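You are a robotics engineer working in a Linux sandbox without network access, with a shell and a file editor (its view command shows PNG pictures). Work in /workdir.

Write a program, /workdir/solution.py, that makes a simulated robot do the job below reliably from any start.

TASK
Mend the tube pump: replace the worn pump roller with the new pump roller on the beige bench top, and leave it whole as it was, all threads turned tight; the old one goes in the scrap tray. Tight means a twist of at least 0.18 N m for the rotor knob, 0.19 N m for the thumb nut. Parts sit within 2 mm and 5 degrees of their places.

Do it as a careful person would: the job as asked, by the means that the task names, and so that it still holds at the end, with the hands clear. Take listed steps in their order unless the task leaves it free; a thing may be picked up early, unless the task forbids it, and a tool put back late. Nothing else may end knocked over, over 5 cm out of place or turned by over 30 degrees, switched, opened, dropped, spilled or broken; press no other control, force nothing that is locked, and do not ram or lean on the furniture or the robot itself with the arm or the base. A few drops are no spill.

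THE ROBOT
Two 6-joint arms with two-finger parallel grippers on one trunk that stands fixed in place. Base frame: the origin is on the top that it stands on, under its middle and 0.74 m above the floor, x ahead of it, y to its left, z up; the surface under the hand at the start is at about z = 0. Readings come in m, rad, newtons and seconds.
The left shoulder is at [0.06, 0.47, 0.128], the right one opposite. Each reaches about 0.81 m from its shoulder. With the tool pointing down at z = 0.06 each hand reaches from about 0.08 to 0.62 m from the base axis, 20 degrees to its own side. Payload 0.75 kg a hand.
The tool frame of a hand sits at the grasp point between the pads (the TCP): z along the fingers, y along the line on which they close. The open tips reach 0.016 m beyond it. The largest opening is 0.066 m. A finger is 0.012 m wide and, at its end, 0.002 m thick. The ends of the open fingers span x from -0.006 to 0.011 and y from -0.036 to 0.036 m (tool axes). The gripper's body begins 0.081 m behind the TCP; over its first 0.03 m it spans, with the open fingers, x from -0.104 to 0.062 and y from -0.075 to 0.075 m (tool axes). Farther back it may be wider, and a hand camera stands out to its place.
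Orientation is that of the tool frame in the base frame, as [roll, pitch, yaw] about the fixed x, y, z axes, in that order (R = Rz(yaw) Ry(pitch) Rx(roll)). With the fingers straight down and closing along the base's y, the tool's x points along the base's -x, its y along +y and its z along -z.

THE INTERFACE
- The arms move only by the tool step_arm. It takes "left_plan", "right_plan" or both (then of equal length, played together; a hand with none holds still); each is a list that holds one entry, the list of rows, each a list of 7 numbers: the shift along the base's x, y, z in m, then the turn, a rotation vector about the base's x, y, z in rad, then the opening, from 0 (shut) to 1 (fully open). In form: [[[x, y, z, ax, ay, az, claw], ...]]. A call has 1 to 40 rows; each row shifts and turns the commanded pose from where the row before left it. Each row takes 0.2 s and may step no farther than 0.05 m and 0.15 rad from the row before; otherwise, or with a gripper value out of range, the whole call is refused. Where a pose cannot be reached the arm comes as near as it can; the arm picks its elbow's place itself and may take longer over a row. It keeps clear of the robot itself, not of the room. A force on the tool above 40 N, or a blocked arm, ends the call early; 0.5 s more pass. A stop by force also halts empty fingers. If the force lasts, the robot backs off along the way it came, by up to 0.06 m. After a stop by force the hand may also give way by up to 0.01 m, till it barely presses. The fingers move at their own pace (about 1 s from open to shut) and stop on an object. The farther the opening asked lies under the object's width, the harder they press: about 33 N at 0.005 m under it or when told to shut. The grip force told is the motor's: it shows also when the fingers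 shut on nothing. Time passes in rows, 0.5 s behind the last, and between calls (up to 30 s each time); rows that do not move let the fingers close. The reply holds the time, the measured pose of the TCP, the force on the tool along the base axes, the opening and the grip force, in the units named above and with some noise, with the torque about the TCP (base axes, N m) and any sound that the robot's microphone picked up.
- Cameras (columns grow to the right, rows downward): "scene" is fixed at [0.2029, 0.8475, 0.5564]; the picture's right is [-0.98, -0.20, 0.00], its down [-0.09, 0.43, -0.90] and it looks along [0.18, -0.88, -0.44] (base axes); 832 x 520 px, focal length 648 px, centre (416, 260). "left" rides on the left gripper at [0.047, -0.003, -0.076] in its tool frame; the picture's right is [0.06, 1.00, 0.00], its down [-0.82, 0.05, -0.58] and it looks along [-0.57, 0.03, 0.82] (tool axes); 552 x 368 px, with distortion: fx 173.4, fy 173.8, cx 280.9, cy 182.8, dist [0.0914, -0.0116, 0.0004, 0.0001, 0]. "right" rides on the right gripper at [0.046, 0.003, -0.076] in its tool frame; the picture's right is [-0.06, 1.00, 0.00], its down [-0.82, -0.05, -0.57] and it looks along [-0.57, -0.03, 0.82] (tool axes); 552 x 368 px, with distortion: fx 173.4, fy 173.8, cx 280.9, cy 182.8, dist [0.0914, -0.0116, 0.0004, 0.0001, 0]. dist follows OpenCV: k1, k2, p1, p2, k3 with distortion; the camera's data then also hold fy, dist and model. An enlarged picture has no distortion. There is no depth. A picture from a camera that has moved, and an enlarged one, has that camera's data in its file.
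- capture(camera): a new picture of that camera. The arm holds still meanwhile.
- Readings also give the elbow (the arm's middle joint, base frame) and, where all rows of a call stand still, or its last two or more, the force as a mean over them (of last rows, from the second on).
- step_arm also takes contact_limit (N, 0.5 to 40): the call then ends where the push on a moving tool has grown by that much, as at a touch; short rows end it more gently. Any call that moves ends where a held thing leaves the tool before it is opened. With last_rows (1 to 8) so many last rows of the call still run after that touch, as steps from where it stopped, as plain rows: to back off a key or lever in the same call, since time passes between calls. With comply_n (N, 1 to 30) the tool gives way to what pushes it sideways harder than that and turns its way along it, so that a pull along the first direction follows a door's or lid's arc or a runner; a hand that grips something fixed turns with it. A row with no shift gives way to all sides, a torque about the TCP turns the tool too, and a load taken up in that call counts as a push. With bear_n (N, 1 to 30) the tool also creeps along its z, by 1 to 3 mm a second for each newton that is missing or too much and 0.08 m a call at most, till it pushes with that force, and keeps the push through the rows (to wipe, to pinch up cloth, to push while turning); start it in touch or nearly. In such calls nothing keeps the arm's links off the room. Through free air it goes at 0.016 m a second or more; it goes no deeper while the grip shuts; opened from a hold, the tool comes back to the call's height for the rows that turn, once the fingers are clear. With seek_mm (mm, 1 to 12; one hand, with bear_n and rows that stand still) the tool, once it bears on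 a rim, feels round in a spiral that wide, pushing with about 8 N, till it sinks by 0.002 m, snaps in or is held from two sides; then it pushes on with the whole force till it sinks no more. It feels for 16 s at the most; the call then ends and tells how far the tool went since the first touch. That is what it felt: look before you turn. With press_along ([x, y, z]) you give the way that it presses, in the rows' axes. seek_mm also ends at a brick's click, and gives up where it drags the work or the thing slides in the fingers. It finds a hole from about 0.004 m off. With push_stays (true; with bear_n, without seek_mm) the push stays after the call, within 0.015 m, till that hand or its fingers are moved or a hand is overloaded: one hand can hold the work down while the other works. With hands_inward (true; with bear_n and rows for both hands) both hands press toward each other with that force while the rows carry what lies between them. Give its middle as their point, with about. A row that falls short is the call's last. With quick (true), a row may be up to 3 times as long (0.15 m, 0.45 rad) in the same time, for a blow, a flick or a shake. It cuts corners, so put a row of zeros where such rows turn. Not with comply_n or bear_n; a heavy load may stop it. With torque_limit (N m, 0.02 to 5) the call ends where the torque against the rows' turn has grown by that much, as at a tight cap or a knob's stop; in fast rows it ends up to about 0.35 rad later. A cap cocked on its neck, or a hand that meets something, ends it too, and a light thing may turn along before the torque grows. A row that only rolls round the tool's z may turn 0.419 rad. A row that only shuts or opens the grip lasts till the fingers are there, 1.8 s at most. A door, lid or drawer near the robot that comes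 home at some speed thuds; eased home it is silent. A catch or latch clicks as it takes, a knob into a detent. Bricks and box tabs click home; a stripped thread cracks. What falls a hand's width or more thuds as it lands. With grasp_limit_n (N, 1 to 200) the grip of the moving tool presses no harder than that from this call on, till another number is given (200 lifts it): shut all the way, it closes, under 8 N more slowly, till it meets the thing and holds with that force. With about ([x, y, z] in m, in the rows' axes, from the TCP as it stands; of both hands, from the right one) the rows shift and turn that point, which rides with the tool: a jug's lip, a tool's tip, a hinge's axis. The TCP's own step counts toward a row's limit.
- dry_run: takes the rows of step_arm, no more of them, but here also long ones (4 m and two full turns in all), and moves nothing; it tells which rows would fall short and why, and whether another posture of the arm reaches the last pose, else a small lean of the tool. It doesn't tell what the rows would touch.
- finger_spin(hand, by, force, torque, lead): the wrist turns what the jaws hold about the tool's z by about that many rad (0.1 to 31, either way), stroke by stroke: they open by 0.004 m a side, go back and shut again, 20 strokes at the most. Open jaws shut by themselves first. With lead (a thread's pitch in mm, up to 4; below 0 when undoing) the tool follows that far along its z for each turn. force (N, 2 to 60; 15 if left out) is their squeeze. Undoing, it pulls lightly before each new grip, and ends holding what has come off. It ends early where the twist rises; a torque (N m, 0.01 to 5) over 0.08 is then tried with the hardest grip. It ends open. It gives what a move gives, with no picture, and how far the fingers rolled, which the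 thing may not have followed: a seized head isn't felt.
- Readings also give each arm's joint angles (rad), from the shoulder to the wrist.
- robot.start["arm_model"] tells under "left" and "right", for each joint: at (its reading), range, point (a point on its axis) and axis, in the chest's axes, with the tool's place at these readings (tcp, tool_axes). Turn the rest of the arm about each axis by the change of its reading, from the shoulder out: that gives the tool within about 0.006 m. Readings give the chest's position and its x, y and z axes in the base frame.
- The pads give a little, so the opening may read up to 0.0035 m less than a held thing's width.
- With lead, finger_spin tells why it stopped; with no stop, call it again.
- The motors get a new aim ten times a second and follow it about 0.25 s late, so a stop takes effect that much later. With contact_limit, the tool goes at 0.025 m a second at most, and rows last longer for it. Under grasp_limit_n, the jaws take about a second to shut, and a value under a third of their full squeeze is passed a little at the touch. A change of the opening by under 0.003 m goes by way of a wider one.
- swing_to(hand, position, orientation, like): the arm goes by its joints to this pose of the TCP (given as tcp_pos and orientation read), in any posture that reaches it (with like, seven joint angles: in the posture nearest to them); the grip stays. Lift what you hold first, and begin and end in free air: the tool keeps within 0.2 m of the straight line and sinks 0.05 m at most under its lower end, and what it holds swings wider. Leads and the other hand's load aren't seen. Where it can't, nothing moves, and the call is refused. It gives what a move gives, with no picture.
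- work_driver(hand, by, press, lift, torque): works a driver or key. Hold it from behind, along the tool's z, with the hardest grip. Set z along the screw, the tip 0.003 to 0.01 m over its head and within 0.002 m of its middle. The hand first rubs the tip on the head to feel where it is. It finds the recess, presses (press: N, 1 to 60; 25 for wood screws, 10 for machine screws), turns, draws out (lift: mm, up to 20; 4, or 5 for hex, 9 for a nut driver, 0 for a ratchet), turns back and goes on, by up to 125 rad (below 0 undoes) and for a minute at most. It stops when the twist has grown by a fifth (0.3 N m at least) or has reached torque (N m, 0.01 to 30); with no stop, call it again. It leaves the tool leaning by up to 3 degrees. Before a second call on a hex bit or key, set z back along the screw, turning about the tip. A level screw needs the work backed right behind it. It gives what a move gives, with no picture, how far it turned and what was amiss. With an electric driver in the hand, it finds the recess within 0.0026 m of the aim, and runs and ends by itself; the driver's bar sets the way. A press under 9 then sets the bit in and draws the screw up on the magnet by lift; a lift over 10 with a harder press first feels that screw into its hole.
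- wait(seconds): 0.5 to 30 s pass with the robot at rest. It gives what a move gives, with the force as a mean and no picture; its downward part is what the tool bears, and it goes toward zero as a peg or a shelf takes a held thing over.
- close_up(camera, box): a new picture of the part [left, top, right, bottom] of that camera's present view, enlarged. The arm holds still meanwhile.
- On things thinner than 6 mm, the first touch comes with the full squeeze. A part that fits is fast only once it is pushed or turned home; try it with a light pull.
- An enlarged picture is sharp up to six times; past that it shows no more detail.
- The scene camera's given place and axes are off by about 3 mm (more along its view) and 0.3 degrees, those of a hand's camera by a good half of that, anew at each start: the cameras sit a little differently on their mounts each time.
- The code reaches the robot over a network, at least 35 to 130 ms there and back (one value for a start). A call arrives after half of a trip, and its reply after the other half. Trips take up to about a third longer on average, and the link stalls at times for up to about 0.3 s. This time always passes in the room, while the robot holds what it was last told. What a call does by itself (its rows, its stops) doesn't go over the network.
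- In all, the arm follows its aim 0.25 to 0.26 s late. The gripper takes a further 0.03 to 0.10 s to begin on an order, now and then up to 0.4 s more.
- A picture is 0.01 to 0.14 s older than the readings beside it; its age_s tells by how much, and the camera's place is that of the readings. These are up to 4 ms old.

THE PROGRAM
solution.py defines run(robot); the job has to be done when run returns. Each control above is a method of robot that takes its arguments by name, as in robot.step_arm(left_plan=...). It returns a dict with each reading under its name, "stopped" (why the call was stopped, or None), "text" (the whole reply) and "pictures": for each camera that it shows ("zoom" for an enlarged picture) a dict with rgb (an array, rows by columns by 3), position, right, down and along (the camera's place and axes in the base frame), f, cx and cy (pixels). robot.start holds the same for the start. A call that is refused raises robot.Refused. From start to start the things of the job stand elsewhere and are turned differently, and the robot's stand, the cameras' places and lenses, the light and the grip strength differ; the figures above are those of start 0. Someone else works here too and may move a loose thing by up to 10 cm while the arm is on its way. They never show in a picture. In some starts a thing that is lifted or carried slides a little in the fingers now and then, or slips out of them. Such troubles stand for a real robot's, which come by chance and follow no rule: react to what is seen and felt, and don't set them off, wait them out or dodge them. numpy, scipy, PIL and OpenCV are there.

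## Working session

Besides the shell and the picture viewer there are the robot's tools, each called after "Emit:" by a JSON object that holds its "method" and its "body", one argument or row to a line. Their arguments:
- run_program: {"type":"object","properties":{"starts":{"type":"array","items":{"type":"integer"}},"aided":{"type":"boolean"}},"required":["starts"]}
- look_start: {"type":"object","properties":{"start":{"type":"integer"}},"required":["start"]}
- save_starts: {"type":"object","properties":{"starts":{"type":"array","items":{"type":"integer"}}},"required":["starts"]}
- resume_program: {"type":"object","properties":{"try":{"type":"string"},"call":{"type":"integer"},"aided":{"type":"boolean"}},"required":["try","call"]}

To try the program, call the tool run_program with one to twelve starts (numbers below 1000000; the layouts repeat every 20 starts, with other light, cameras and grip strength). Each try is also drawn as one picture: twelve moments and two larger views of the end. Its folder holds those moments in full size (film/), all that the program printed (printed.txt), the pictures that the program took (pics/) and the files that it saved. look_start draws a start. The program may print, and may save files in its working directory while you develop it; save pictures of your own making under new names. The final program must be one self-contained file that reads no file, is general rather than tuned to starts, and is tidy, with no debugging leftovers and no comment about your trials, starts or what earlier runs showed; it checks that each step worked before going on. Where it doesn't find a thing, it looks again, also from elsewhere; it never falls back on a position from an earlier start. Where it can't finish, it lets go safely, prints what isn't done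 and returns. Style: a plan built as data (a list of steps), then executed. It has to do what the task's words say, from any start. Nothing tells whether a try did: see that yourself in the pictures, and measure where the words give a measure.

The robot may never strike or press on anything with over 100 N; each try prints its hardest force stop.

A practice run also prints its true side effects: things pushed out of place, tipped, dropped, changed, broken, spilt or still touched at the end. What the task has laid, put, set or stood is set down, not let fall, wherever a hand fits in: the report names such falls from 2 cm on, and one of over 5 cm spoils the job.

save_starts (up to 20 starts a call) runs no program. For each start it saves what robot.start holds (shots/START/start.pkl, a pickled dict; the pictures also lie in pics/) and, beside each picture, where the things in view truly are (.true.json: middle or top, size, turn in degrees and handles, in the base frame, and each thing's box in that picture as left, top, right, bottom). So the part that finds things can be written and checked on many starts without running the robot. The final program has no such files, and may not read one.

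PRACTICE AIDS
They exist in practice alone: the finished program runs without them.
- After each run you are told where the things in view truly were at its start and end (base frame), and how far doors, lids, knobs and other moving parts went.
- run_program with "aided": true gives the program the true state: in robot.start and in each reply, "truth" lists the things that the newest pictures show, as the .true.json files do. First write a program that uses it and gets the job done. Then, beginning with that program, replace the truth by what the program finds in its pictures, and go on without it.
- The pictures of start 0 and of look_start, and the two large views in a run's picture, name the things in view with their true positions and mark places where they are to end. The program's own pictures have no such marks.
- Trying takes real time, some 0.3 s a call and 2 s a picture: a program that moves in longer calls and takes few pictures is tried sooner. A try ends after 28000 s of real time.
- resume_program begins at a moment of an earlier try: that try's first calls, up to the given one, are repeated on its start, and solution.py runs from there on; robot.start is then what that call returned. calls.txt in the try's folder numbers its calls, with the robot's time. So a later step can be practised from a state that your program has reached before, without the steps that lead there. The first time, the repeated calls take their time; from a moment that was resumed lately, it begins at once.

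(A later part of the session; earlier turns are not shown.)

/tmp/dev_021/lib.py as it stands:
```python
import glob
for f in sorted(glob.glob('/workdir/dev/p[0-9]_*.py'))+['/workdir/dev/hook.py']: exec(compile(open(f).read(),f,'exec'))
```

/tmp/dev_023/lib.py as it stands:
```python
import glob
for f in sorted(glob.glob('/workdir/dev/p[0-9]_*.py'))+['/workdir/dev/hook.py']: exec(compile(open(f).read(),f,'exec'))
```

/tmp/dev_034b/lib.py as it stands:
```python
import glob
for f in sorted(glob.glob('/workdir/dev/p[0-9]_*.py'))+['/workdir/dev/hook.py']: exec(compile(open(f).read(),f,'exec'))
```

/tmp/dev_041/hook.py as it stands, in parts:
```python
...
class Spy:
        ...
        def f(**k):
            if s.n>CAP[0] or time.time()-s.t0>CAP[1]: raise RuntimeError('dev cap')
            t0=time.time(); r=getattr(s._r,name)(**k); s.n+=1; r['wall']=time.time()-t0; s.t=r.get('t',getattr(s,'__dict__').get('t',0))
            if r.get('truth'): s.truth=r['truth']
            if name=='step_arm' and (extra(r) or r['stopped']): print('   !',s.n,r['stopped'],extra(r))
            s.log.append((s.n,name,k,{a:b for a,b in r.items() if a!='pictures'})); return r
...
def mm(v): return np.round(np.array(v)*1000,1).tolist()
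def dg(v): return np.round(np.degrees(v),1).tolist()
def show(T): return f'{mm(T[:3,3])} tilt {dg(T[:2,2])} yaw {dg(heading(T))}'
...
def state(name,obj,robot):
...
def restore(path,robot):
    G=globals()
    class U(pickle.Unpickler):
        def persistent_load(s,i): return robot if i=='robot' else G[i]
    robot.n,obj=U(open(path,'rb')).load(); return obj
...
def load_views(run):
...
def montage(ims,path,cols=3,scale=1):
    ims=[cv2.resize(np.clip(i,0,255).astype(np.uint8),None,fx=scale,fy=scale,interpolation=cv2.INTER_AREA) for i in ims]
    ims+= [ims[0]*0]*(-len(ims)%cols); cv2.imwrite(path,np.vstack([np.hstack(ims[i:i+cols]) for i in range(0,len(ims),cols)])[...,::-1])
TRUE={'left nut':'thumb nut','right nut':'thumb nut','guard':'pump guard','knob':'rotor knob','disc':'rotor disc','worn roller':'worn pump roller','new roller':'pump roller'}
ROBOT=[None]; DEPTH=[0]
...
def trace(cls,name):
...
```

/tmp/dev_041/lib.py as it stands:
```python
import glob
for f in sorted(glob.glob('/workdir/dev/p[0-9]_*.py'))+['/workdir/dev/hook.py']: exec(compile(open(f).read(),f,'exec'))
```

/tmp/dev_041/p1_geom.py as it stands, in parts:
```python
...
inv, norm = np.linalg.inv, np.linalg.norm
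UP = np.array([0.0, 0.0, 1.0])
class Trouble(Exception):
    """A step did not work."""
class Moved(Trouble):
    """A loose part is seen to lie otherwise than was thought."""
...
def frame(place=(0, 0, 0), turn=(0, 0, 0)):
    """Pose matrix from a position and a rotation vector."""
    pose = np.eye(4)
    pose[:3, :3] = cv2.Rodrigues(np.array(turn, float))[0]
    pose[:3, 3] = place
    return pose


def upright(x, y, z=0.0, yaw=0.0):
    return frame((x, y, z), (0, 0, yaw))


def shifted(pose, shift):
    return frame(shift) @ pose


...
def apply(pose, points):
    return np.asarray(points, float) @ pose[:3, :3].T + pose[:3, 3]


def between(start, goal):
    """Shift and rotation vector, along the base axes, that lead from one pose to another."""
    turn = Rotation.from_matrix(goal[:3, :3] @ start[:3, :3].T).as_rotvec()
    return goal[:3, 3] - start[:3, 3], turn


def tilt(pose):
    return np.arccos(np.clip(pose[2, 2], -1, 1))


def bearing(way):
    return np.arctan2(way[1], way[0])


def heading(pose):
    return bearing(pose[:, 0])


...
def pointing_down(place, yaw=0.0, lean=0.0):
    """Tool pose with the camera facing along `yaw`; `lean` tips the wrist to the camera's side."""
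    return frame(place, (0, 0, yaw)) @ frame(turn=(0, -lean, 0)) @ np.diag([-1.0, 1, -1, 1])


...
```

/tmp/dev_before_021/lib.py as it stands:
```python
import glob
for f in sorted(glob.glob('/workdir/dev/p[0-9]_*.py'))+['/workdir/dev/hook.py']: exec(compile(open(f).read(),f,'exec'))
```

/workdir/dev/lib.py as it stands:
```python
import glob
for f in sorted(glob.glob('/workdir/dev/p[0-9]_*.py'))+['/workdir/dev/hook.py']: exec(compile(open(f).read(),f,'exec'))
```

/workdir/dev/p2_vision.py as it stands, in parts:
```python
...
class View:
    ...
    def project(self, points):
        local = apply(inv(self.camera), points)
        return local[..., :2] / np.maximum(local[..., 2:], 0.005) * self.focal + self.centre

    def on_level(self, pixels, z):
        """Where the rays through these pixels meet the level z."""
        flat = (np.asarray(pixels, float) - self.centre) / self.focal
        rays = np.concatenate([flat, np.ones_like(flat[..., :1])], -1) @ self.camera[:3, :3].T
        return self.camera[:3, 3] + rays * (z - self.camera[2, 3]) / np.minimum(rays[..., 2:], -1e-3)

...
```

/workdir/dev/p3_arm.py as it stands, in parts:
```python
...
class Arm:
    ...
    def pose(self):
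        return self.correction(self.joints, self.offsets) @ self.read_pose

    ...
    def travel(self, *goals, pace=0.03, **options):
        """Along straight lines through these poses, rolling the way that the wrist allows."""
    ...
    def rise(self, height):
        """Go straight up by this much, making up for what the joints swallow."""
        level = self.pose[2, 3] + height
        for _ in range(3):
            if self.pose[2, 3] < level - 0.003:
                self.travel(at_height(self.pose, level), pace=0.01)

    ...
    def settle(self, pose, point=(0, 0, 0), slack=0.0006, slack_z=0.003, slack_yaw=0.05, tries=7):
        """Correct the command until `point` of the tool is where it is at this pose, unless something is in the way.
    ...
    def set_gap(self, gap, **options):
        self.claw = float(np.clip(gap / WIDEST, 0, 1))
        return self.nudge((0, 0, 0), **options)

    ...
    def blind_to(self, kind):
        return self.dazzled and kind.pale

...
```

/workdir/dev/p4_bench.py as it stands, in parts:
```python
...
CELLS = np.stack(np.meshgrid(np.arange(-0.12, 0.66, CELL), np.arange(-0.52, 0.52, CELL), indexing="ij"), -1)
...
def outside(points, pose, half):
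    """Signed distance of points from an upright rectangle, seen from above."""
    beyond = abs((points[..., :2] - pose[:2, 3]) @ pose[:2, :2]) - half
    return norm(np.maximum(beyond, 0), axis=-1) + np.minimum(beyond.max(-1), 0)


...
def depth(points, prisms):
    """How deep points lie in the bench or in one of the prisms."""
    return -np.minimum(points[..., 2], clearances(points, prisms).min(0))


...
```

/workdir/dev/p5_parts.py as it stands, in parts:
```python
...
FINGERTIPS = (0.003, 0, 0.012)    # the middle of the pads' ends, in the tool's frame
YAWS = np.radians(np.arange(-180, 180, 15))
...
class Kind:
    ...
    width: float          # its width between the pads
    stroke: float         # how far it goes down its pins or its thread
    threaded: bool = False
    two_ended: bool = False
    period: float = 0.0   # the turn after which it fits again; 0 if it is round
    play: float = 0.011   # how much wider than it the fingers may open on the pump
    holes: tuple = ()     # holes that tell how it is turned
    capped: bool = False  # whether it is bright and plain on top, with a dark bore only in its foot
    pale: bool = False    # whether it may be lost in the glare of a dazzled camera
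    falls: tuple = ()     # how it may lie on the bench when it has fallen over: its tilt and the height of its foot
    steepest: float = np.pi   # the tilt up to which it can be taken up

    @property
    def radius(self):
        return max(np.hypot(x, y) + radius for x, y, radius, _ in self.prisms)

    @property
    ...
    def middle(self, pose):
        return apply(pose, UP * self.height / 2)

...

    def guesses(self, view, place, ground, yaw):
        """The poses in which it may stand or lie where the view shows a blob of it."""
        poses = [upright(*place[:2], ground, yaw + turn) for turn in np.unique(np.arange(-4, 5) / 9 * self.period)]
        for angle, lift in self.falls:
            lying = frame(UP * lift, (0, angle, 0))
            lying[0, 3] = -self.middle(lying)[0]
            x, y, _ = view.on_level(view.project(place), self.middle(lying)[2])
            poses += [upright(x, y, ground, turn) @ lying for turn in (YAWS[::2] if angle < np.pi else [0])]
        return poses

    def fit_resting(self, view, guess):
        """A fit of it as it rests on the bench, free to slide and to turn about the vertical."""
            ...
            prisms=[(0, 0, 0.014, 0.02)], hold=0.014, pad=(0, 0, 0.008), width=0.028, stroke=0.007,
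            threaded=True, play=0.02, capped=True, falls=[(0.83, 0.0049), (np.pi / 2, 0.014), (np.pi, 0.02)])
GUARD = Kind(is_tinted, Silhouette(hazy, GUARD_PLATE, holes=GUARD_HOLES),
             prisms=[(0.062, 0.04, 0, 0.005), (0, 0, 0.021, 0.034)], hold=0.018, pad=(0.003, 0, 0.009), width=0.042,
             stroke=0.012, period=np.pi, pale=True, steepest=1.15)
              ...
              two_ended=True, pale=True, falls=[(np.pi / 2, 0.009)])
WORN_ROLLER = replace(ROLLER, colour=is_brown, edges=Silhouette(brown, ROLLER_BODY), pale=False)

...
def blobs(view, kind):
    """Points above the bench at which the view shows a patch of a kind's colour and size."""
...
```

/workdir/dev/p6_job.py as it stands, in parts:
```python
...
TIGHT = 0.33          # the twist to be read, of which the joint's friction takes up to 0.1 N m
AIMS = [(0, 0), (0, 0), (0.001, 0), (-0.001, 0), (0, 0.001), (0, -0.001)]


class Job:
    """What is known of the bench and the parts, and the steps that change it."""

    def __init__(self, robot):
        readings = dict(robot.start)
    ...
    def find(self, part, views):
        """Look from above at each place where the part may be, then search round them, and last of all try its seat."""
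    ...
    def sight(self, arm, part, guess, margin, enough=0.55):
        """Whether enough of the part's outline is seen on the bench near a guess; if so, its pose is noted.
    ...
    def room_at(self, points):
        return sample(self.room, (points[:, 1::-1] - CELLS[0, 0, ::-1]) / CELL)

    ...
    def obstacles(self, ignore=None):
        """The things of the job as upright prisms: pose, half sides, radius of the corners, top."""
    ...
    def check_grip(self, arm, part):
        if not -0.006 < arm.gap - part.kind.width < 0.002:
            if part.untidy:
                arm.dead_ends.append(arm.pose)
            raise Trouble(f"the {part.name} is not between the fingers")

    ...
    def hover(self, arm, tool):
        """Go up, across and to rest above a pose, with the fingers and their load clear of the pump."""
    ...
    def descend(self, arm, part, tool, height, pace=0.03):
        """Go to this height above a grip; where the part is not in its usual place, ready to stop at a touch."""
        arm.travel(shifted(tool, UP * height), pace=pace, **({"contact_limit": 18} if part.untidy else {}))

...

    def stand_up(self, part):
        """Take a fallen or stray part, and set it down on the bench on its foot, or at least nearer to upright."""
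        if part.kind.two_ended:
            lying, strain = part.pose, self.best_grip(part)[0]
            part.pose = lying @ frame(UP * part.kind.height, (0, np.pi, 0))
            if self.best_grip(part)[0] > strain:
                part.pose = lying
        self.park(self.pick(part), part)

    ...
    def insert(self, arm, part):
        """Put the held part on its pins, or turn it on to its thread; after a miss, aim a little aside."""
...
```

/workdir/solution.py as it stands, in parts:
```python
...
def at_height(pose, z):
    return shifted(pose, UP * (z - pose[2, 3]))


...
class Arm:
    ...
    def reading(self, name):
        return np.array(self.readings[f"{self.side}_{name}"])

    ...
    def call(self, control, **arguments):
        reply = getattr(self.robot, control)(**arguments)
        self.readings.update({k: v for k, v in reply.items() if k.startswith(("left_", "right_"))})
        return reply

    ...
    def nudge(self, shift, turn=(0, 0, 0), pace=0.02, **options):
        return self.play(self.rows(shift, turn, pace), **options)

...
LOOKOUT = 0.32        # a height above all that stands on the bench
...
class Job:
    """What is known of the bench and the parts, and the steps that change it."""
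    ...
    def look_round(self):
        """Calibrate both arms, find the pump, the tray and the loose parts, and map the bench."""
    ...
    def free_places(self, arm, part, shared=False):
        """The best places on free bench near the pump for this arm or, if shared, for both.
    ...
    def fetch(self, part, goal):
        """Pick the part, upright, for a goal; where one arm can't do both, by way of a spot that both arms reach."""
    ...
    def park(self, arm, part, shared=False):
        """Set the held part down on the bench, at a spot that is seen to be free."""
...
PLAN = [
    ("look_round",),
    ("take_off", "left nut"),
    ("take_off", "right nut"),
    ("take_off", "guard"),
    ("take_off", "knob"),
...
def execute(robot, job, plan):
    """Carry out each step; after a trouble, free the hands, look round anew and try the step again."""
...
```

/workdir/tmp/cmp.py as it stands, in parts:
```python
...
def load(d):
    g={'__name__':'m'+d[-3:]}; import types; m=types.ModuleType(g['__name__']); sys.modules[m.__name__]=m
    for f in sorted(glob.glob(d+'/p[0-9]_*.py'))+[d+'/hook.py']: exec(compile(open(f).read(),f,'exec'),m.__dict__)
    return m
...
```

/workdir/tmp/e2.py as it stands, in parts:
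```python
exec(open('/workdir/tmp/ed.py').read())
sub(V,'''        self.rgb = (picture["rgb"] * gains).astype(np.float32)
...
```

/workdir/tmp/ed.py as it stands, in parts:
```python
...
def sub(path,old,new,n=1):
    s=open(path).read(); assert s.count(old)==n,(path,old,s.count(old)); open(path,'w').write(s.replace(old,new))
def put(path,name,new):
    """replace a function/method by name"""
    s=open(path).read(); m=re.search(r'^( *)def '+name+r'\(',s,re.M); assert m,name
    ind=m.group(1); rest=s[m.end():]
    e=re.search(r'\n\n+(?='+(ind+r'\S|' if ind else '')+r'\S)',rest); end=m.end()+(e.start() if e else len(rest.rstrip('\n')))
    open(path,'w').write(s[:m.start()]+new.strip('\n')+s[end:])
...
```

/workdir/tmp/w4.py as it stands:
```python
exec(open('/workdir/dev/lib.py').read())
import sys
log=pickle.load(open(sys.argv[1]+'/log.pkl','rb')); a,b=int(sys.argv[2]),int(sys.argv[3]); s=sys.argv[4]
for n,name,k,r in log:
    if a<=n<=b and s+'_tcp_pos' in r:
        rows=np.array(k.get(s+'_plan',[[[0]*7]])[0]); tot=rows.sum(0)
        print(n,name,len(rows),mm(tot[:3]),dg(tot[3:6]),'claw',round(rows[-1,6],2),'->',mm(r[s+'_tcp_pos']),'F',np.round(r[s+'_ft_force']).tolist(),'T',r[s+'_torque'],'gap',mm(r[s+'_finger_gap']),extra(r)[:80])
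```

View /workdir/tmp/a.png

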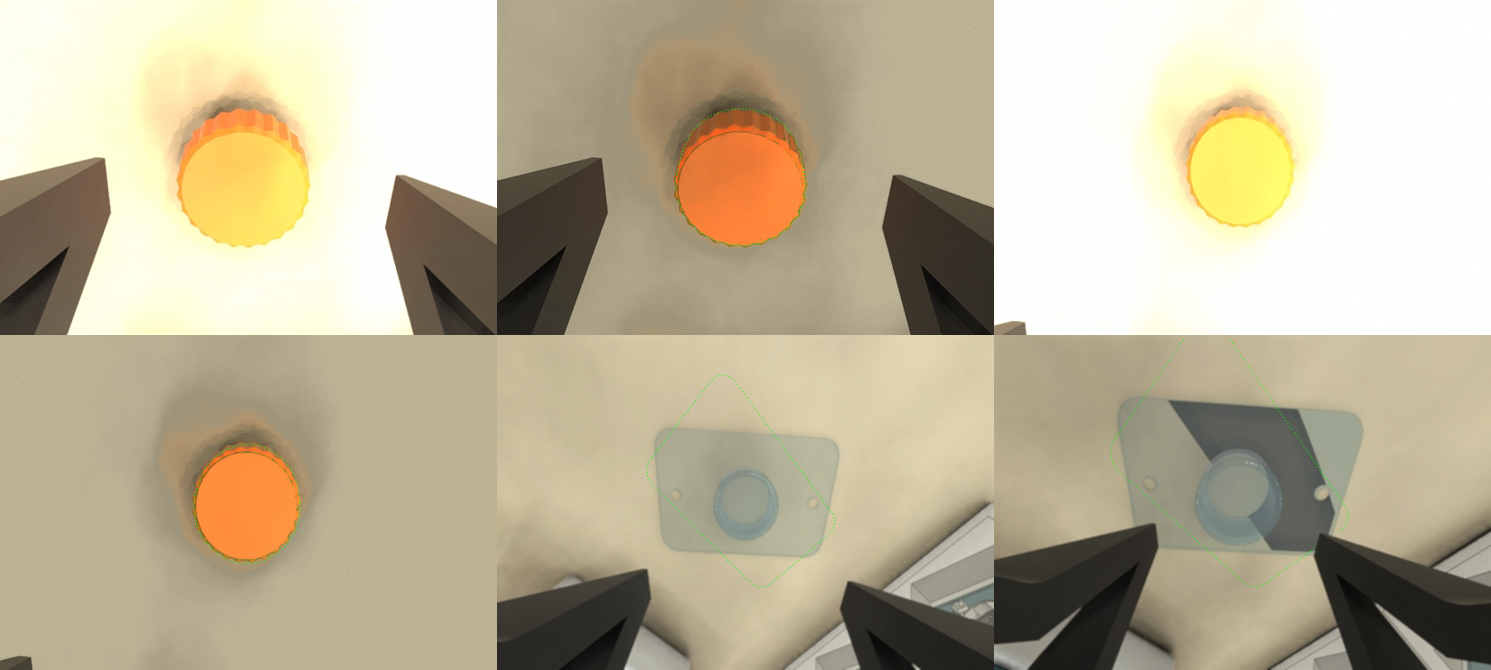

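```bash
cd /workdir; python3 tmp/w4.py runs/042_start567 536 543 left | cut -c1-170; grep -A14 -m1 "^Trouble" runs/042_start567/trace.txt | grep -v "fit_" | cut -c1-140;  grep "sight(left guard)\|pick(guard" -B1 runs/042_start567/trace.txt | grep -v "^--" | cut -c1-120| tail -12; echo; python3 tmp/w4.py runs/042_start561 560 576 left | cut -c1-170
```

```text
536 step_arm 4 [2.3, 2.1, -98.6] [-0.8, -0.2, 0.6] claw 0.94 -> [317.7, 250.5, 79.6] F [0.0, -1.0, 2.0] T [0.0, 0.04, -0.01] gap 62.1 
538 step_arm 1 [-1.0, 1.5, -26.0] [0.3, 0.4, 0.3] claw 0.94 -> [317.0, 252.0, 52.3] F [1.0, -1.0, 1.0] T [0.01, 0.04, 0.01] gap 62.1 
539 step_arm 3 [-0.4, 0.2, -23.1] [0.0, -0.0, 0.2] claw 0.94 -> [316.6, 252.2, 28.9] F [1.0, -0.0, 1.0] T [0.02, 0.07, -0.04] gap 62.1 
540 step_arm 1 [0.5, 0.1, -2.0] [0.0, -0.1, 0.1] claw 0.94 -> [316.9, 252.5, 27.2] F [-0.0, -0.0, 1.0] T [0.02, 0.04, 0.01] gap 62.1 
541 step_arm 1 [0.0, 0.0, 0.0] [0.0, 0.0, 0.0] claw 0.0 -> [316.2, 253.0, 25.2] F [-0.0, 0.0, 0.0] T [-0.05, 0.03, 0.02] gap 0.3 
542 step_arm 1 [0, 0, 0] [0.0, 0.0, 0.0] claw 0 -> [316.2, 253.1, 25.1] F [-0.0, -1.0, 0.0] T [0.0, -0.03, 0.01] gap 0.3 
543 step_arm 1 [0.0, 0.0, 0.0] [0.0, 0.0, 0.0] claw 0.44 -> [316.1, 253.2, 25.0] F [-1.0, -0.0, 1.0] T [-0.07, -0.03, 0.01] gap 28.9 
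Trouble: the guard is not between the fingers
[541-544 t712] free_hands() 
===== look_round
[575-576 t757] sight(left left nut) True F[-1.0, 2.0, -1.0] gap 65.9
[573-576 t757] find(left nut) 
[578-579 t763] sight(right right nut) True F[-1.0, -1.0, -2.0] gap 65.8
[576-579 t763] find(right nut) 
[581-582 t768] sight(left guard) True F[-1.0, 0.0, -1.0] gap 65.9
[579-582 t768] find(guard) 
[544-582 t768] look_round() 
STATE look_round_ call 582
===== put_on guard
[534-535 t698] sight(left guard) True F[-1.0, 1.0, -1.0] gap 62.1
      v111 fit_resting 0.95/165 moved [-0.6, 0.1, -2.0] [0.2, 0.1, 0.1]
[536-537 t700] sight(left guard) True F[0.0, -1.0, 2.0] gap 62.1
[532-541 t705] pick(guard) RAISED Trouble the guard is not between the fingers
      v126 fit_resting 1.00/129 moved [5.4, 5.1, 0.8] [0.0, -0.1, 1.6]
[581-582 t768] sight(left guard) True F[-1.0, 0.0, -1.0] gap 65.9
      v127 fit_resting 0.97/156 moved [-2.3, -2.1, -1.3] [-0.0, -0.0, -0.1]
[583-584 t771] sight(left guard) True F[-1.0, 1.0, 1.0] gap 62.0
      v128 fit_resting 0.92/157 moved [-0.6, -1.1, -2.0] [0.0, -0.1, -0.2]
[585-586 t772] sight(left guard) True F[1.0, -0.0, 1.0] gap 62.0
      v129 fit_held 0.84/122 moved [0.0, 0.0, 0.0] [0.0, 0.0, 0.0]
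[582-592 t778] pick(guard) left

560 step_arm 14 [0.0, 0.0, 0.0] [-6.6, 20.9, 325.9] claw 0.73 -> [369.3, -1.5, 141.2] F [-1.0, 3.0, -1.0] T [-0.07, -0.02, -0.01] gap 47.8 
561 step_arm 1 [-0.3, 0.9, 0.0] [0.2, 0.1, -0.0] claw 0.73 -> [368.9, -0.8, 138.8] F [2.0, -2.0, 1.0] T [0.05, 0.02, -0.02] gap 47.8 
562 step_arm 1 [0.0, 0.0, 0.0] [0.0, 0.0, 0.0] claw 0.0 -> [368.6, 0.1, 135.1] F [-2.0, 3.0, 0.0] T [-0.1, -0.02, -0.04] gap 26.3 
563 step_arm 29 [0.0, 0.0, -0.9] [6.1, -19.5, -325.9] claw 0.0 -> [368.4, -2.1, 134.4] F [2.0, -4.0, 7.0] T [0.16, 0.08, -0.06] gap 26.3 stopped in row 23 (left hand): th
564 step_arm 1 [0.0, 0.0, 0.0] [0.0, 0.0, 0.0] claw 0.73 -> [368.3, -2.0, 133.0] F [2.0, -2.0, 1.0] T [0.03, 0.08, 0.0] gap 48.7 
566 step_arm 3 [0.0, 0.0, 0.0] [-0.2, 2.8, 70.2] claw 0.73 -> [369.7, -1.1, 138.7] F [-1.0, 1.0, 0.0] T [-0.01, 0.04, -0.02] gap 48.7 
567 step_arm 1 [-0.8, 0.5, 0.0] [-1.0, 1.2, -0.0] claw 0.73 -> [366.2, -2.6, 132.8] F [2.0, -2.0, 2.0] T [0.07, 0.05, -0.04] gap 48.7 
568 step_arm 1 [2.7, 1.9, 0.0] [-0.8, -0.1, 0.0] claw 0.73 -> [369.8, 0.1, 124.0] F [4.0, -7.0, 2.0] T [0.05, 0.01, 0.0] gap 48.7 
569 step_arm 1 [-0.7, -0.8, 8.7] [-0.2, 0.2, -0.1] claw 0.73 -> [370.5, -0.8, 147.0] F [-3.0, 4.0, -1.0] T [-0.05, -0.05, -0.01] gap 48.7 
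570 step_arm 1 [-1.5, 0.3, -7.3] [0.1, 0.4, -0.1] claw 0.73 -> [367.9, -0.5, 126.6] F [1.0, 0.0, -2.0] T [-0.04, -0.04, 0.0] gap 48.7 
571 step_arm 1 [1.2, -0.2, 6.9] [-0.1, -0.3, -0.0] claw 0.73 -> [368.1, -0.5, 137.3] F [-0.0, 1.0, -2.0] T [-0.07, -0.04, 0.01] gap 48.7 
572 step_arm 1 [1.0, -0.1, 0.0] [-0.0, -0.3, 0.1] claw 0.73 -> [369.0, -1.6, 144.3] F [0.0, -0.0, 0.0] T [0.0, 0.02, 0.03] gap 48.7 
573 step_arm 1 [0.0, 1.0, -5.4] [0.3, -0.0, 0.0] claw 0.73 -> [370.0, -0.7, 132.9] F [0.0, -2.0, -0.0] T [-0.05, 0.01, 0.0] gap 48.7 
574 step_arm 1 [-0.9, 0.1, -0.0] [0.0, 0.3, -0.1] claw 0.73 -> [370.3, -0.4, 133.1] F [0.0, -0.0, -0.0] T [-0.07, 0.0, -0.04] gap 48.7 
575 step_arm 1 [-1.2, -0.2, -0.0] [-0.1, 0.3, -0.1] claw 0.73 -> [368.3, -0.5, 128.4] F [4.0, -5.0, 1.0] T [0.06, 0.02, -0.04] gap 48.7 
576 step_arm 1 [0, 0, 0] [0.0, 0.0, 0.0] claw 0 -> [368.3, -0.4, 127.9] F [4.0, -5.0, 1.0] T [0.08, -0.03, 0.01] gap 48.7 
```

```bash
cd /workdir; python3 - <<'E'
exec(open('/workdir/dev/lib.py').read())
w=pickle.load(open('runs/042_start567/views.pkl','rb'))
for i in (111,126,127): print(i,[show(f[2]) for f in w[i]['fits']][:2])
E
cat tmp/z1.py | head -20; python3 tmp/z1.py 042 2>&1 | cut -c1-220 | head -30; for s in 569 560; do echo "### $s"; grep -B5 -A7 "^Trouble" runs/042_start$s/trace.txt | grep -v "fit_" | cut -c1-130; done
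```

```text
111 ['[313.1, 255.3, -2.0] tilt [0.1, -0.2] yaw 0.1']
126 ['[329.3, 352.1, 0.8] tilt [-0.1, -0.0] yaw 1.6']
127 ['[327.0, 350.0, -1.3] tilt [-0.0, 0.0] yaw -0.1']
exec(open('/workdir/dev/lib.py').read())
import glob,sys
for run in sorted(sum((glob.glob(f'runs/{p}_start*') for p in sys.argv[1:]),[])):
    vs=pickle.load(open(run+'/views.pkl','rb')); L=open(run+'/trace.txt').read().split('\n')
    step={}; cur=''
    for l in L:
        if l.startswith('====='): cur=l[6:]
        m=re.match(r'\s+v(\d+) fit_pump (\S+)/(\d+)',l)
        if m and int(m[3])>70: step[int(m[1])]=cur
    P=[(i,v['side'],f[2]) for i,v in enumerate(vs) for f in v.get('fits',[]) if f[0]=='fit_pump' and i in step]
    if not P: continue
    by={}
    for (i,s,a),(j,t,b) in zip(P,P[1:]):
        d=by.setdefault(step[j],np.zeros(3)); d+=np.r_[(b-a)[:2,3]*1000,np.degrees(wrapped(heading(b)-heading(a)))]
    tot=sum(by.values())
    print(run[5:],'total',np.round(norm(tot[:2])),np.round(tot[2]),{k:(round(norm(d[:2])),round(d[2])) for k,d in by.items() if norm(d[:2])>6 or abs(d[2])>2.5})
042_start409 total 2.0 -0.0 {}
042_start437 total 3.0 0.0 {}
042_start560 total 2.0 1.0 {}
042_start561 total 4.0 3.0 {'take_off left nut': (3, 3)}
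042_start562 total 5.0 3.0 {}
042_start563 total 1.0 -1.0 {}
042_start564 total 1.0 -1.0 {}
042_start565 total 4.0 -2.0 {}
042_start566 total 1.0 -1.0 {}
042_start567 total 3.0 -0.0 {}
042_start568 total 1.0 1.0 {}
042_start569 total 10.0 8.0 {'take_off knob': (8, 6)}
### 569
[400-410 t548] pick(disc) left
   ! 411 stopped in row 7 (left hand): the held thing left the tool; the commanded pose is now the measured one stopped in row 7 (
[410-411 t550] insert(left disc) RAISED Trouble stopped in row 7 (left hand): the held thing left the tool; the commanded pose is 
Trouble: stopped in row 7 (left hand): the held thing left the tool; the commanded pose is now the measured one
[411-414 t555] free_hands() 
===== look_round
[445-446 t601] sight(left left nut) True F[1.0, 3.0, -3.0] gap 66.0
[443-446 t601] find(left nut) 
[448-449 t607] sight(right right nut) True F[-1.0, -1.0, -1.0] gap 66.0
--
[610-621 t813] pick(guard) left
   ! 622 stopped in row 13 (left hand): the held thing left the tool; the commanded pose is now the measured one heard: thud | sto
[621-622 t816] insert(left guard) RAISED Trouble stopped in row 13 (left hand): the held thing left the tool; the commanded pose i
Trouble: stopped in row 13 (left hand): the held thing left the tool; the commanded pose is now the measured one
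[622-625 t821] free_hands() 
===== look_round
[656-657 t867] sight(left left nut) True F[-0.0, 2.0, -2.0] gap 66.2
[654-657 t867] find(left nut) 
[659-660 t872] sight(right right nut) True F[-2.0, -2.0, -3.0] gap 66.0
### 560
[192-205 t277] pick(guard) left
[205-205 t277] parking_spot(left guard) [168.0, 224.0, 0.0] tilt [0.0, 0.0] yaw -158.6 F[0.0, -1.0, -1.0] gap 41.1
   ! 206 stopped in row 9 (left hand): the held thing left the tool; the commanded pose is now the measured one stopped in row 9 (
Trouble: stopped in row 9 (left hand): the held thing left the tool; the commanded pose is now the measured one
[206-209 t284] free_hands() 
===== look_round
      v46 calibrate_mount 0.96/92 moved [0.0, -0.0, -0.0] [0.0, -0.0, -0.0]
[241-242 t329] sight(left left nut) True F[-0.0, 2.0, -1.0] gap 66.2
[239-242 t329] find(left nut) 
```

```bash
cd /workdir; sed -n '/^Trouble/,/Traceback/p' runs/042_start560/trace.txt | cut -c1-130 | tail -32; python3 - <<'E'
exec(open('/workdir/dev/lib.py').read())
vs=load_views('runs/042_start560'); print(len(vs))
montage([v.rgb for v in vs[-2:]]+[vs[i].rgb for i in (47,48,49,50)],'tmp/a.png',3,.9)
E
```

```text
      v62 fit_resting 0.50/62 moved [-0.0, -0.1, 0.1] [-0.1, 0.2, 15.0]
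      v62 fit_resting 0.49/61 moved [-0.0, -0.1, 0.0] [0.0, -0.1, -4.8]
      v62 fit_resting 0.48/60 moved [0.0, -0.1, 0.0] [0.0, -0.2, -24.7]
      v62 fit_resting 0.11/14 moved [-5.4, -2.6, 0.1] [-0.0, 0.0, 0.6]
      v62 fit_resting 0.10/12 moved [2.1, -1.1, -0.0] [0.0, 0.0, -4.3]
[247-248 t335] sight(left guard) False F[1.0, -1.0, 1.0] gap 66.2
      v63 fit_resting 0.06/8 moved [17.4, 7.3, -0.4] [-0.0, 0.0, 7.9]
      v63 fit_resting 0.38/49 moved [-4.8, 25.9, -0.5] [-0.0, 0.0, 5.0]
      v63 fit_resting 0.05/6 moved [-1.5, 2.4, -0.1] [0.0, 0.0, 2.5]
      v63 fit_resting 0.09/11 moved [3.4, -5.1, 0.1] [0.0, 0.0, 2.0]
      v63 fit_resting 0.05/6 moved [-0.1, -6.0, 0.1] [0.0, 0.0, 1.7]
      v63 fit_resting 0.50/60 moved [-0.3, -0.5, 0.1] [-0.1, 0.2, 14.9]
      v63 fit_resting 0.50/60 moved [-0.3, -0.5, 0.0] [0.0, -0.1, -4.9]
      v63 fit_resting 0.50/60 moved [-0.3, -0.5, 0.0] [0.0, -0.2, -24.7]
      v63 fit_resting 0.09/11 moved [-5.4, -3.3, 0.1] [-0.0, 0.0, 1.2]
      v63 fit_resting 0.08/10 moved [1.7, -1.2, -0.1] [0.0, 0.0, -3.9]
[249-250 t336] sight(left guard) False F[0.0, -1.0, 2.0] gap 66.2
      v64 fit_resting 0.05/7 moved [13.0, 3.0, 0.3] [-0.0, -0.0, 0.7]
      v64 fit_resting 0.30/33 moved [-24.8, -6.8, 0.1] [-0.0, 0.0, 5.0]
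      v64 fit_resting 0.06/8 moved [-0.6, -6.1, 0.1] [-0.0, 0.0, 7.8]
      v64 fit_resting 0.06/8 moved [1.1, -0.1, 0.3] [-0.0, 0.0, 5.5]
      v64 fit_resting 0.09/14 moved [7.0, -2.3, -0.1] [0.0, -0.0, -5.7]
      v64 fit_resting 0.26/32 moved [-2.5, -3.9, 0.2] [0.1, 0.2, 10.8]
      v64 fit_resting 0.54/67 moved [0.4, -4.7, 0.4] [-0.0, -0.1, -4.8]
      v64 fit_resting 0.13/15 moved [-0.5, -0.1, 0.0] [0.0, -0.0, -1.3]
      v64 fit_resting 0.06/6 moved [-5.0, -4.3, 0.1] [-0.0, -0.0, -1.0]
      v64 fit_resting 0.13/14 moved [-16.2, -7.9, 0.1] [0.0, 0.0, 5.8]
[251-252 t337] sight(left guard) False F[-0.0, 2.0, -2.0] gap 66.2
[252-252 t337] search(guard) RAISED TypeError _vo2() takes 2 positional arguments but 3 were given
[244-252 t337] find(guard) RAISED TypeError _vo2() takes 2 positional arguments but 3 were given
[209-252 t337] look_round() RAISED TypeError _vo2() takes 2 positional arguments but 3 were given
Traceback (most recent call last):
65
```

View /workdir/tmp/a.png

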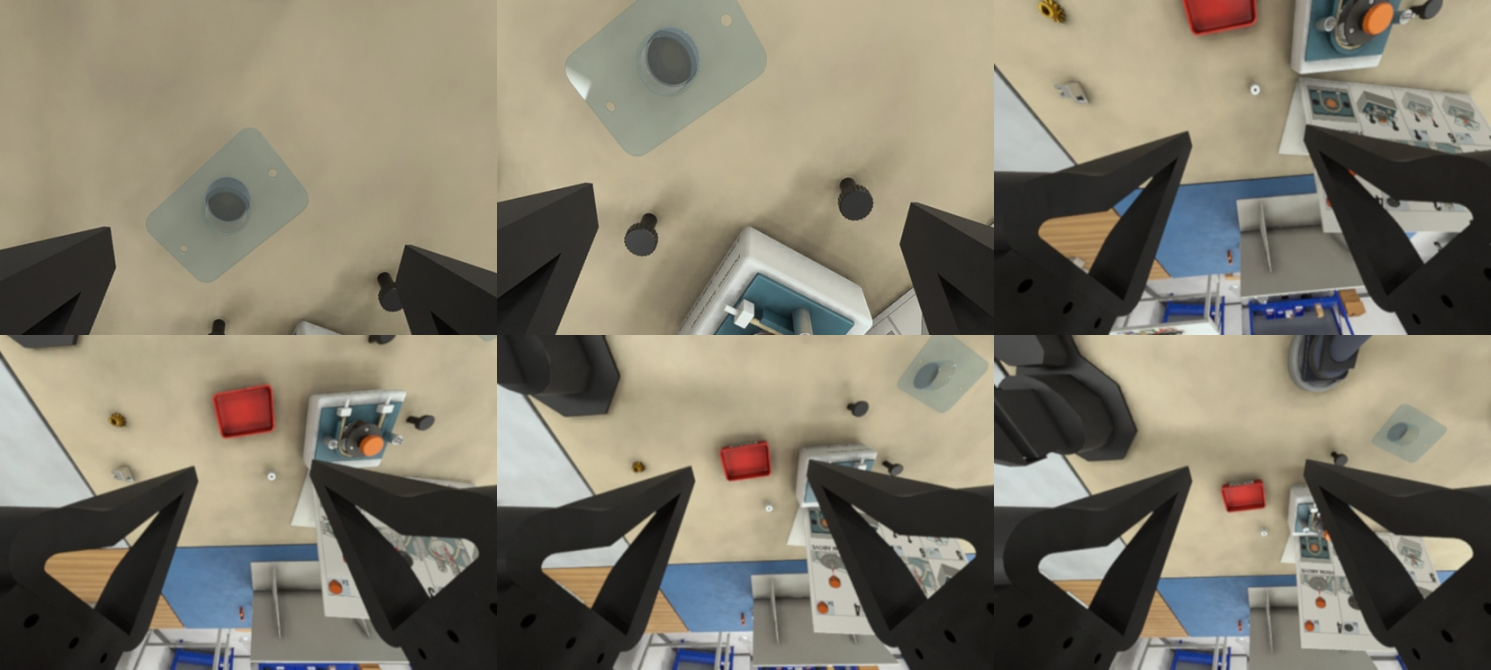

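```bash
cd /workdir; cp -r dev /tmp/dev_042; cat > tmp/e3.py <<'E'
exec(open('/workdir/tmp/ed.py').read())
for f in (P,A):
    s=open(f).read().replace('pale: bool = False    #','bright: bool = False  #').replace('pale=','bright=').replace('kind.pale','kind.bright'); open(f,'w').write(s)
sub(P,'''           threaded=True, play=0.02, capped=True, falls=[(0.83, 0.0049), (np.pi / 2, 0.014), (np.pi, 0.02)])''',
'''           threaded=True, play=0.02, capped=True, bright=True,
            falls=[(0.83, 0.0049), (np.pi / 2, 0.014), (np.pi, 0.02)])''')
sub(P,'''period=np.pi, bright=True, steepest=1.15)''','''period=np.pi, bright=True, falls=[(2.147, 0.0362), (np.pi, 0.034)], steepest=1.15)''')
put(P,'guesses','''    def guesses(self, view, place, ground, yaw):
        """The poses in which it may stand or lie where the view shows a blob of it."""
        turns = yaw + np.unique(np.arange(-4, 5) / 9 * self.period)
        poses = [upright(*place[:2], ground, turn) for turn in turns]
        for angle, lift in self.falls:
            lying = frame(UP * lift, (angle, 0, 0))
            lying[1, 3] = -self.middle(lying)[1]
            x, y, _ = view.on_level(view.project(place), self.middle(lying)[2])
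            poses += [upright(x, y, ground, turn) @ lying for turn in (YAWS[::2] if angle < np.pi else turns)]
        return poses
''')
sub(P,'''WORN_ROLLER = replace(''','''WORN_ROLLER = replace(''')
sub(J,'''    def stand_up(self, part):
''','''    def ways_over(self, part):
        """The ways to tip the overturned guard over a long edge: their strain, the arm, and the path of its tool."""
        on_head = tilt(part.pose) > 2.6
        start, pivot, landing = OFF_ITS_HEAD if on_head else OFF_ITS_SIDE
        arc = [apply(frame(pivot, (0, angle, 0)), np.subtract(start, pivot)) for angle in np.linspace(0, 0.96, 9)]
        for way in (part.pose[:, 1], -part.pose[:, 1]) if on_head else (-part.pose[:, 2],):
            base = upright(*GUARD.middle(part.pose)[:2], 0, bearing(way))
            cells = CELLS[outside(CELLS, base @ upright(landing, 0), (0.04, 0.062)) < 0.01]
            taken = depth(np.insert(cells, 2, 0.002, axis=1), self.obstacles(part)) > 0
            cramped = 30 * np.mean(taken | (self.room_at(cells) < 0)) if len(cells) else np.inf
            for yaw in (0, np.pi):
                path = [base @ pointing_down(point, yaw) @ frame((-0.003, 0, -0.016)) for point in arc]
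                for arm in self.arms:
                    yield cramped + sum(self.strain(arm, tool, part, 0.02, 0.01) for tool in path[::8]), arm, path

    def roll_over(self, part):
        """Tip the guard with the shut fingers from its head on to its side, or from there on to its foot."""
        strain, arm, path = min(self.ways_over(part), key=lambda option: option[0])
        if strain > 60:
            raise Trouble(f"there is no room to turn the {part.name} over")
        before, arm.claw = part.pose, 1.0
        self.hover(arm, path[0])
        if not self.sight(arm, part, before, 0.012):
            raise Trouble(f"the {part.name} is not where it was")
        if norm(between(before, part.pose)[0]) > 0.003:
            raise Moved()
        arm.set_gap(0, grasp_limit_n=8)
        self.descend(arm, part, path[0], 0.025)
        arm.settle(shifted(path[0], UP * 0.025), FINGERTIPS, 0.002, 0.005)
        arm.travel(*path, pace=0.01, contact_limit=18)
        arm.rise(0.08)
        arm.claw, part.pose = 1.0, upright(*path[-1][:2, 3], 0, heading(part.pose))
        self.find(part, [])

    def stand_up(self, part):
''')
sub(J,'''                if part.untidy:
                    self.stand_up(part)''','''                if part.kind is GUARD and part.untidy and tilt(part.pose) > 2:
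                    self.roll_over(part)
                elif part.untidy:
                    self.stand_up(part)''')
sub(J,'''AIMS = [''','''AIMS = [''')
s=open(J).read().replace('''(0, 0.001), (0, -0.001)]
''','''(0, 0.001), (0, -0.001)]

# Tipping the guard over, with x along the way that it goes and the origin under its middle: where the fingertips
# start, the middle of their arc, and how far on the guard will lie once it is on its foot.
OFF_ITS_HEAD = (0.037, 0, 0.034), (0.026, 0, 0), 0.096
OFF_ITS_SIDE = (-0.026, 0, 0.055), (0.022, 0, -0.012), 0.072
''',1); open(J,'w').write(s)
E
python3 tmp/e3.py; awk 'length>120 {print FILENAME": "FNR}' dev/p[0-9]_*.py; cat dev/x7.py; cat > tmp/z11.py <<'E'
exec(open('/workdir/dev/lib.py').read())
import time
vs=load_views('runs/042_start560')
for i in (62,63,64):
    v=vs[i]; t=time.time()
    for place in blobs(v,GUARD):
        fits=sorted((GUARD.fit_resting(v,g) for g in GUARD.guesses(v,place,0,0.3)),key=lambda f:-f.share)
        print(i,[(round(f.share,2),dg(tilt(f.pose)),mm(GUARD.middle(f.pose)),dg(heading(f.pose))) for f in fits[:6:2]],round(time.time()-t,2))
E
python3 tmp/z11.py
```

```text
# practice only: let parts go over the pump, to see how they land
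RNG=np.random.default_rng()
ORDER=['left nut','right nut','guard','knob','disc','worn roller','new roller']
DROPS=dict(first=None,done=set(),count=0)
def _truth(s,part):
    tr=[t for t in ROBOT[0].truth or [] if t['name']==TRUE[part.name]]
    return [(mm(apply(inv(s.pump),t['centre'])),t['tilt'],round(t['yaw']-np.degrees(heading(s.pump)))) for t in tr]
_hover=Job.hover
def _dropping_hover(s,arm,tool):
    part=s.holder[1] if s.holder else None
    if DROPS['first'] is None: DROPS['first']=FIRST(s)
    if part is not None and (DROPS['count'] or part.name==DROPS['first']) and DROPS['count']<MOST:
        here=arm.pose; leaving=norm(here[:2,3]-s.pump[:2,3])<.06 and here[2,3]>.09; coming=norm(tool[:2,3]-s.pump[:2,3])<.06 and tool[2,3]>.08
        if leaving!=coming and (part.name,leaving) not in DROPS['done']:
            DROPS['done'].add((part.name,leaving)); DROPS['count']+=1
            z=max(top for *_,top in s.obstacles())+max(norm(part.pose[:3,3]),.016)+.02
            way=(tool-here)[:2,3]; way/=norm(way); d=RNG.uniform(*RANGE)
            at=here[:2,3]+way*d if leaving else tool[:2,3]-way*d
            start=at_height(here if leaving else tool,z); start[:2,3]=at-way*.02
            arm.travel(at_height(here,z),start)
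            arm.claw=.9; arm.nudge((*(way*.03),0),pace=.015); arm.set_gap(0)
            print('DROP',part.name,'leaving' if leaving else 'coming','at',mm(apply(inv(s.pump),arm.pose[:3,3])))
            DROPS['last']=part
            raise Trouble('staged drop of the '+part.name)
    return _hover(s,arm,tool)
Job.hover=_dropping_hover
_cal=Job.calibrate_at
def _cal2(s,pump):
    _cal(s,pump)
    if DROPS.get('last'):
        part=DROPS.pop('last'); print('LANDED',part.name,_truth(s,part),'views',len(VIEWS)); state(f"landed{DROPS['count']}",s,ROBOT[0])
Job.calibrate_at=_cal2
_fh=Job.free_hands
def _fh2(s):
    _fh(s)
    if DROPS.get('last'): state(f"dropped{DROPS['count']}",s,ROBOT[0])
Job.free_hands=_fh2
CAP[:]=[2000,9000]
def summary():
    L=open('trace.txt').read().split('\n'); builtins.print('calls',ROBOT[0].n,'t',round(ROBOT[0].t),*[l[:60] for l in L if l.startswith(('Trouble','Not done','The pump'))][:10],sep=' | ')
62 [(0.99, 179.9, [144.8, 197.9, 16.7], 64.6), (0.99, 180.0, [144.7, 197.9, 16.7], 64.6), (0.5, 0.1, [145.7, 193.4, 17.1], 64.5)] 0.42
63 [(0.99, 180.0, [143.5, 196.5, 16.8], 64.4), (0.99, 179.9, [143.6, 196.5, 16.8], 64.5), (0.5, 0.2, [145.5, 191.9, 17.0], 64.1)] 0.42
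64 [(0.93, 179.9, [145.8, 197.4, 17.1], 64.5), (0.92, 180.0, [145.8, 197.3, 17.1], 64.5), (0.54, 0.2, [145.0, 185.2, 17.4], 64.6)] 0.43
64 [(0.58, 0.0, [326.0, 72.7, 17.0], 1.2), (0.52, 0.1, [335.1, 51.3, 17.6], 91.6), (0.49, 0.0, [335.0, 51.4, 17.7], 90.5)] 0.75
```

```bash
cd /workdir; cat > dev/x10.py <<'E'

# practice only: let the guard go with the hand pitched over, so that it lands overturned
RNG=np.random.default_rng()
trace(Job,'roll_over')
def _truth(part):
    return [(mm(t['centre']),t['tilt'],t['yaw']) for t in ROBOT[0].truth or [] if t['name']==TRUE[part.name]]
_ro=Job.roll_over
def _ro2(s,part):
    print('ROLL from',mm(GUARD.middle(part.pose)),dg(tilt(part.pose)),dg(heading(part.pose)),[(round(o[0],1),o[1].side) for o in s.ways_over(part)]); state(f'roll{ROBOT[0].n}',s,ROBOT[0])
    _ro(s,part); print('ROLL to',part.place,mm(GUARD.middle(part.pose)),dg(tilt(part.pose)),_truth(part))
Job.roll_over=_ro2
def swing(arm,pose,like=None):
    arm.call('swing_to',hand=arm.side,position=pose[:3,3].tolist(),orientation=Rotation.from_matrix(pose[:3,:3]).as_euler('xyz').tolist(),**({'like':like} if like else {})); arm.roll_axis=pose[:3,2]
def toss(s):
    part=s.parts['guard']; arm=s.fetch(part,None)
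    arm.travel(at_height(arm.pose,LOOKOUT),arm.home); like=arm.reading('joint angles').tolist()
    spots=[p for p in s.free_places(arm,part) if norm(p[:2,3]-arm.shoulder[:2])>.3]; spot=spots[RNG.integers(min(4,len(spots)))]
    way=spot[:2,3]-arm.shoulder[:2]; way*=min(1,.4/norm(way))
    swing(arm,pointing_down((*(arm.shoulder[:2]+way),.24),bearing(way),RNG.uniform(1.9,2.3)))
    arm.set_gap(.066); arm.nudge((*(-way/norm(way)*.03),0)); swing(arm,arm.home,like)
    s.holder=None; part.place='lost'; part.pose=upright(*(arm.shoulder[:2]+way)); state(f'tossed{ROBOT[0].n}',s,ROBOT[0])
    s.look_round(); print('LANDED',part.place,mm(GUARD.middle(part.pose)),dg(tilt(part.pose)),_truth(part))
def lift(s):
    part=s.parts['guard']; s.park(s.fetch(part,None),part)
Job.toss,Job.lift=toss,lift
TRIES=2
def body(robot):
    job=Job(robot); execute(robot,job,PLAN[:3]+[('toss',)]*4+[('put_on','guard'),('stand_clear',)])
def summary():
    L=open('trace.txt').read().split('\n'); builtins.print('calls',ROBOT[0].n,'t',round(ROBOT[0].t),*[l[:50] for l in L if l.startswith(('Trouble','Not done','The pump'))][:6],sep=' | ')
E
cat dev/p[0-9]_*.py dev/hook.py dev/x3.py dev/x10.py | sed 's/^    RESUME/    pass/' > solution.py; python3 -c "import ast;ast.parse(open('solution.py').read())"; python3 - <<'E'
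exec(open('/workdir/dev/lib.py').read())
class R: pass
r=R(); r.n=0; r.Refused=Exception; r.start=None
import __main__
job=restore('runs/042_start560/state_take_off_right_nut.pkl',r)
part=job.parts['guard']; part.place='bench'
for ang,lift in GUARD.falls:
    part.pose=upright(.145,.198,0,1.12)@frame(UP*lift,(ang,0,0))
    for s,a,p in job.ways_over(part): print(round(s,1),a.side,show(p[0]),mm(p[-1][:3,3]))
E
```

```text
inf right [178.5, 181.8, 71.0] tilt [0.0, 0.0] yaw -25.8 [110.7, 214.6, 81.7]
0.2 left [178.5, 181.8, 71.0] tilt [0.0, 0.0] yaw -25.8 [110.7, 214.6, 81.7]
inf right [183.9, 179.2, 71.0] tilt [0.0, 0.0] yaw 154.2 [116.1, 212.0, 81.7]
0.1 left [183.9, 179.2, 71.0] tilt [0.0, 0.0] yaw 154.2 [116.1, 212.0, 81.7]
inf right [181.0, 180.6, 50.0] tilt [0.0, 0.0] yaw 154.2 [201.9, 170.5, 26.5]
0.4 left [181.0, 180.6, 50.0] tilt [0.0, 0.0] yaw 154.2 [201.9, 170.5, 26.5]
inf right [175.6, 183.2, 50.0] tilt [0.0, 0.0] yaw -25.8 [196.5, 173.1, 26.5]
0.6 left [175.6, 183.2, 50.0] tilt [0.0, 0.0] yaw -25.8 [196.5, 173.1, 26.5]
inf right [109.0, 215.4, 50.0] tilt [0.0, 0.0] yaw -25.8 [88.1, 225.5, 26.5]
0.2 left [109.0, 215.4, 50.0] tilt [0.0, 0.0] yaw -25.8 [88.1, 225.5, 26.5]
inf right [114.4, 212.8, 50.0] tilt [0.0, 0.0] yaw 154.2 [93.5, 222.9, 26.5]
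0.2 left [114.4, 212.8, 50.0] tilt [0.0, 0.0] yaw 154.2 [93.5, 222.9, 26.5]
```

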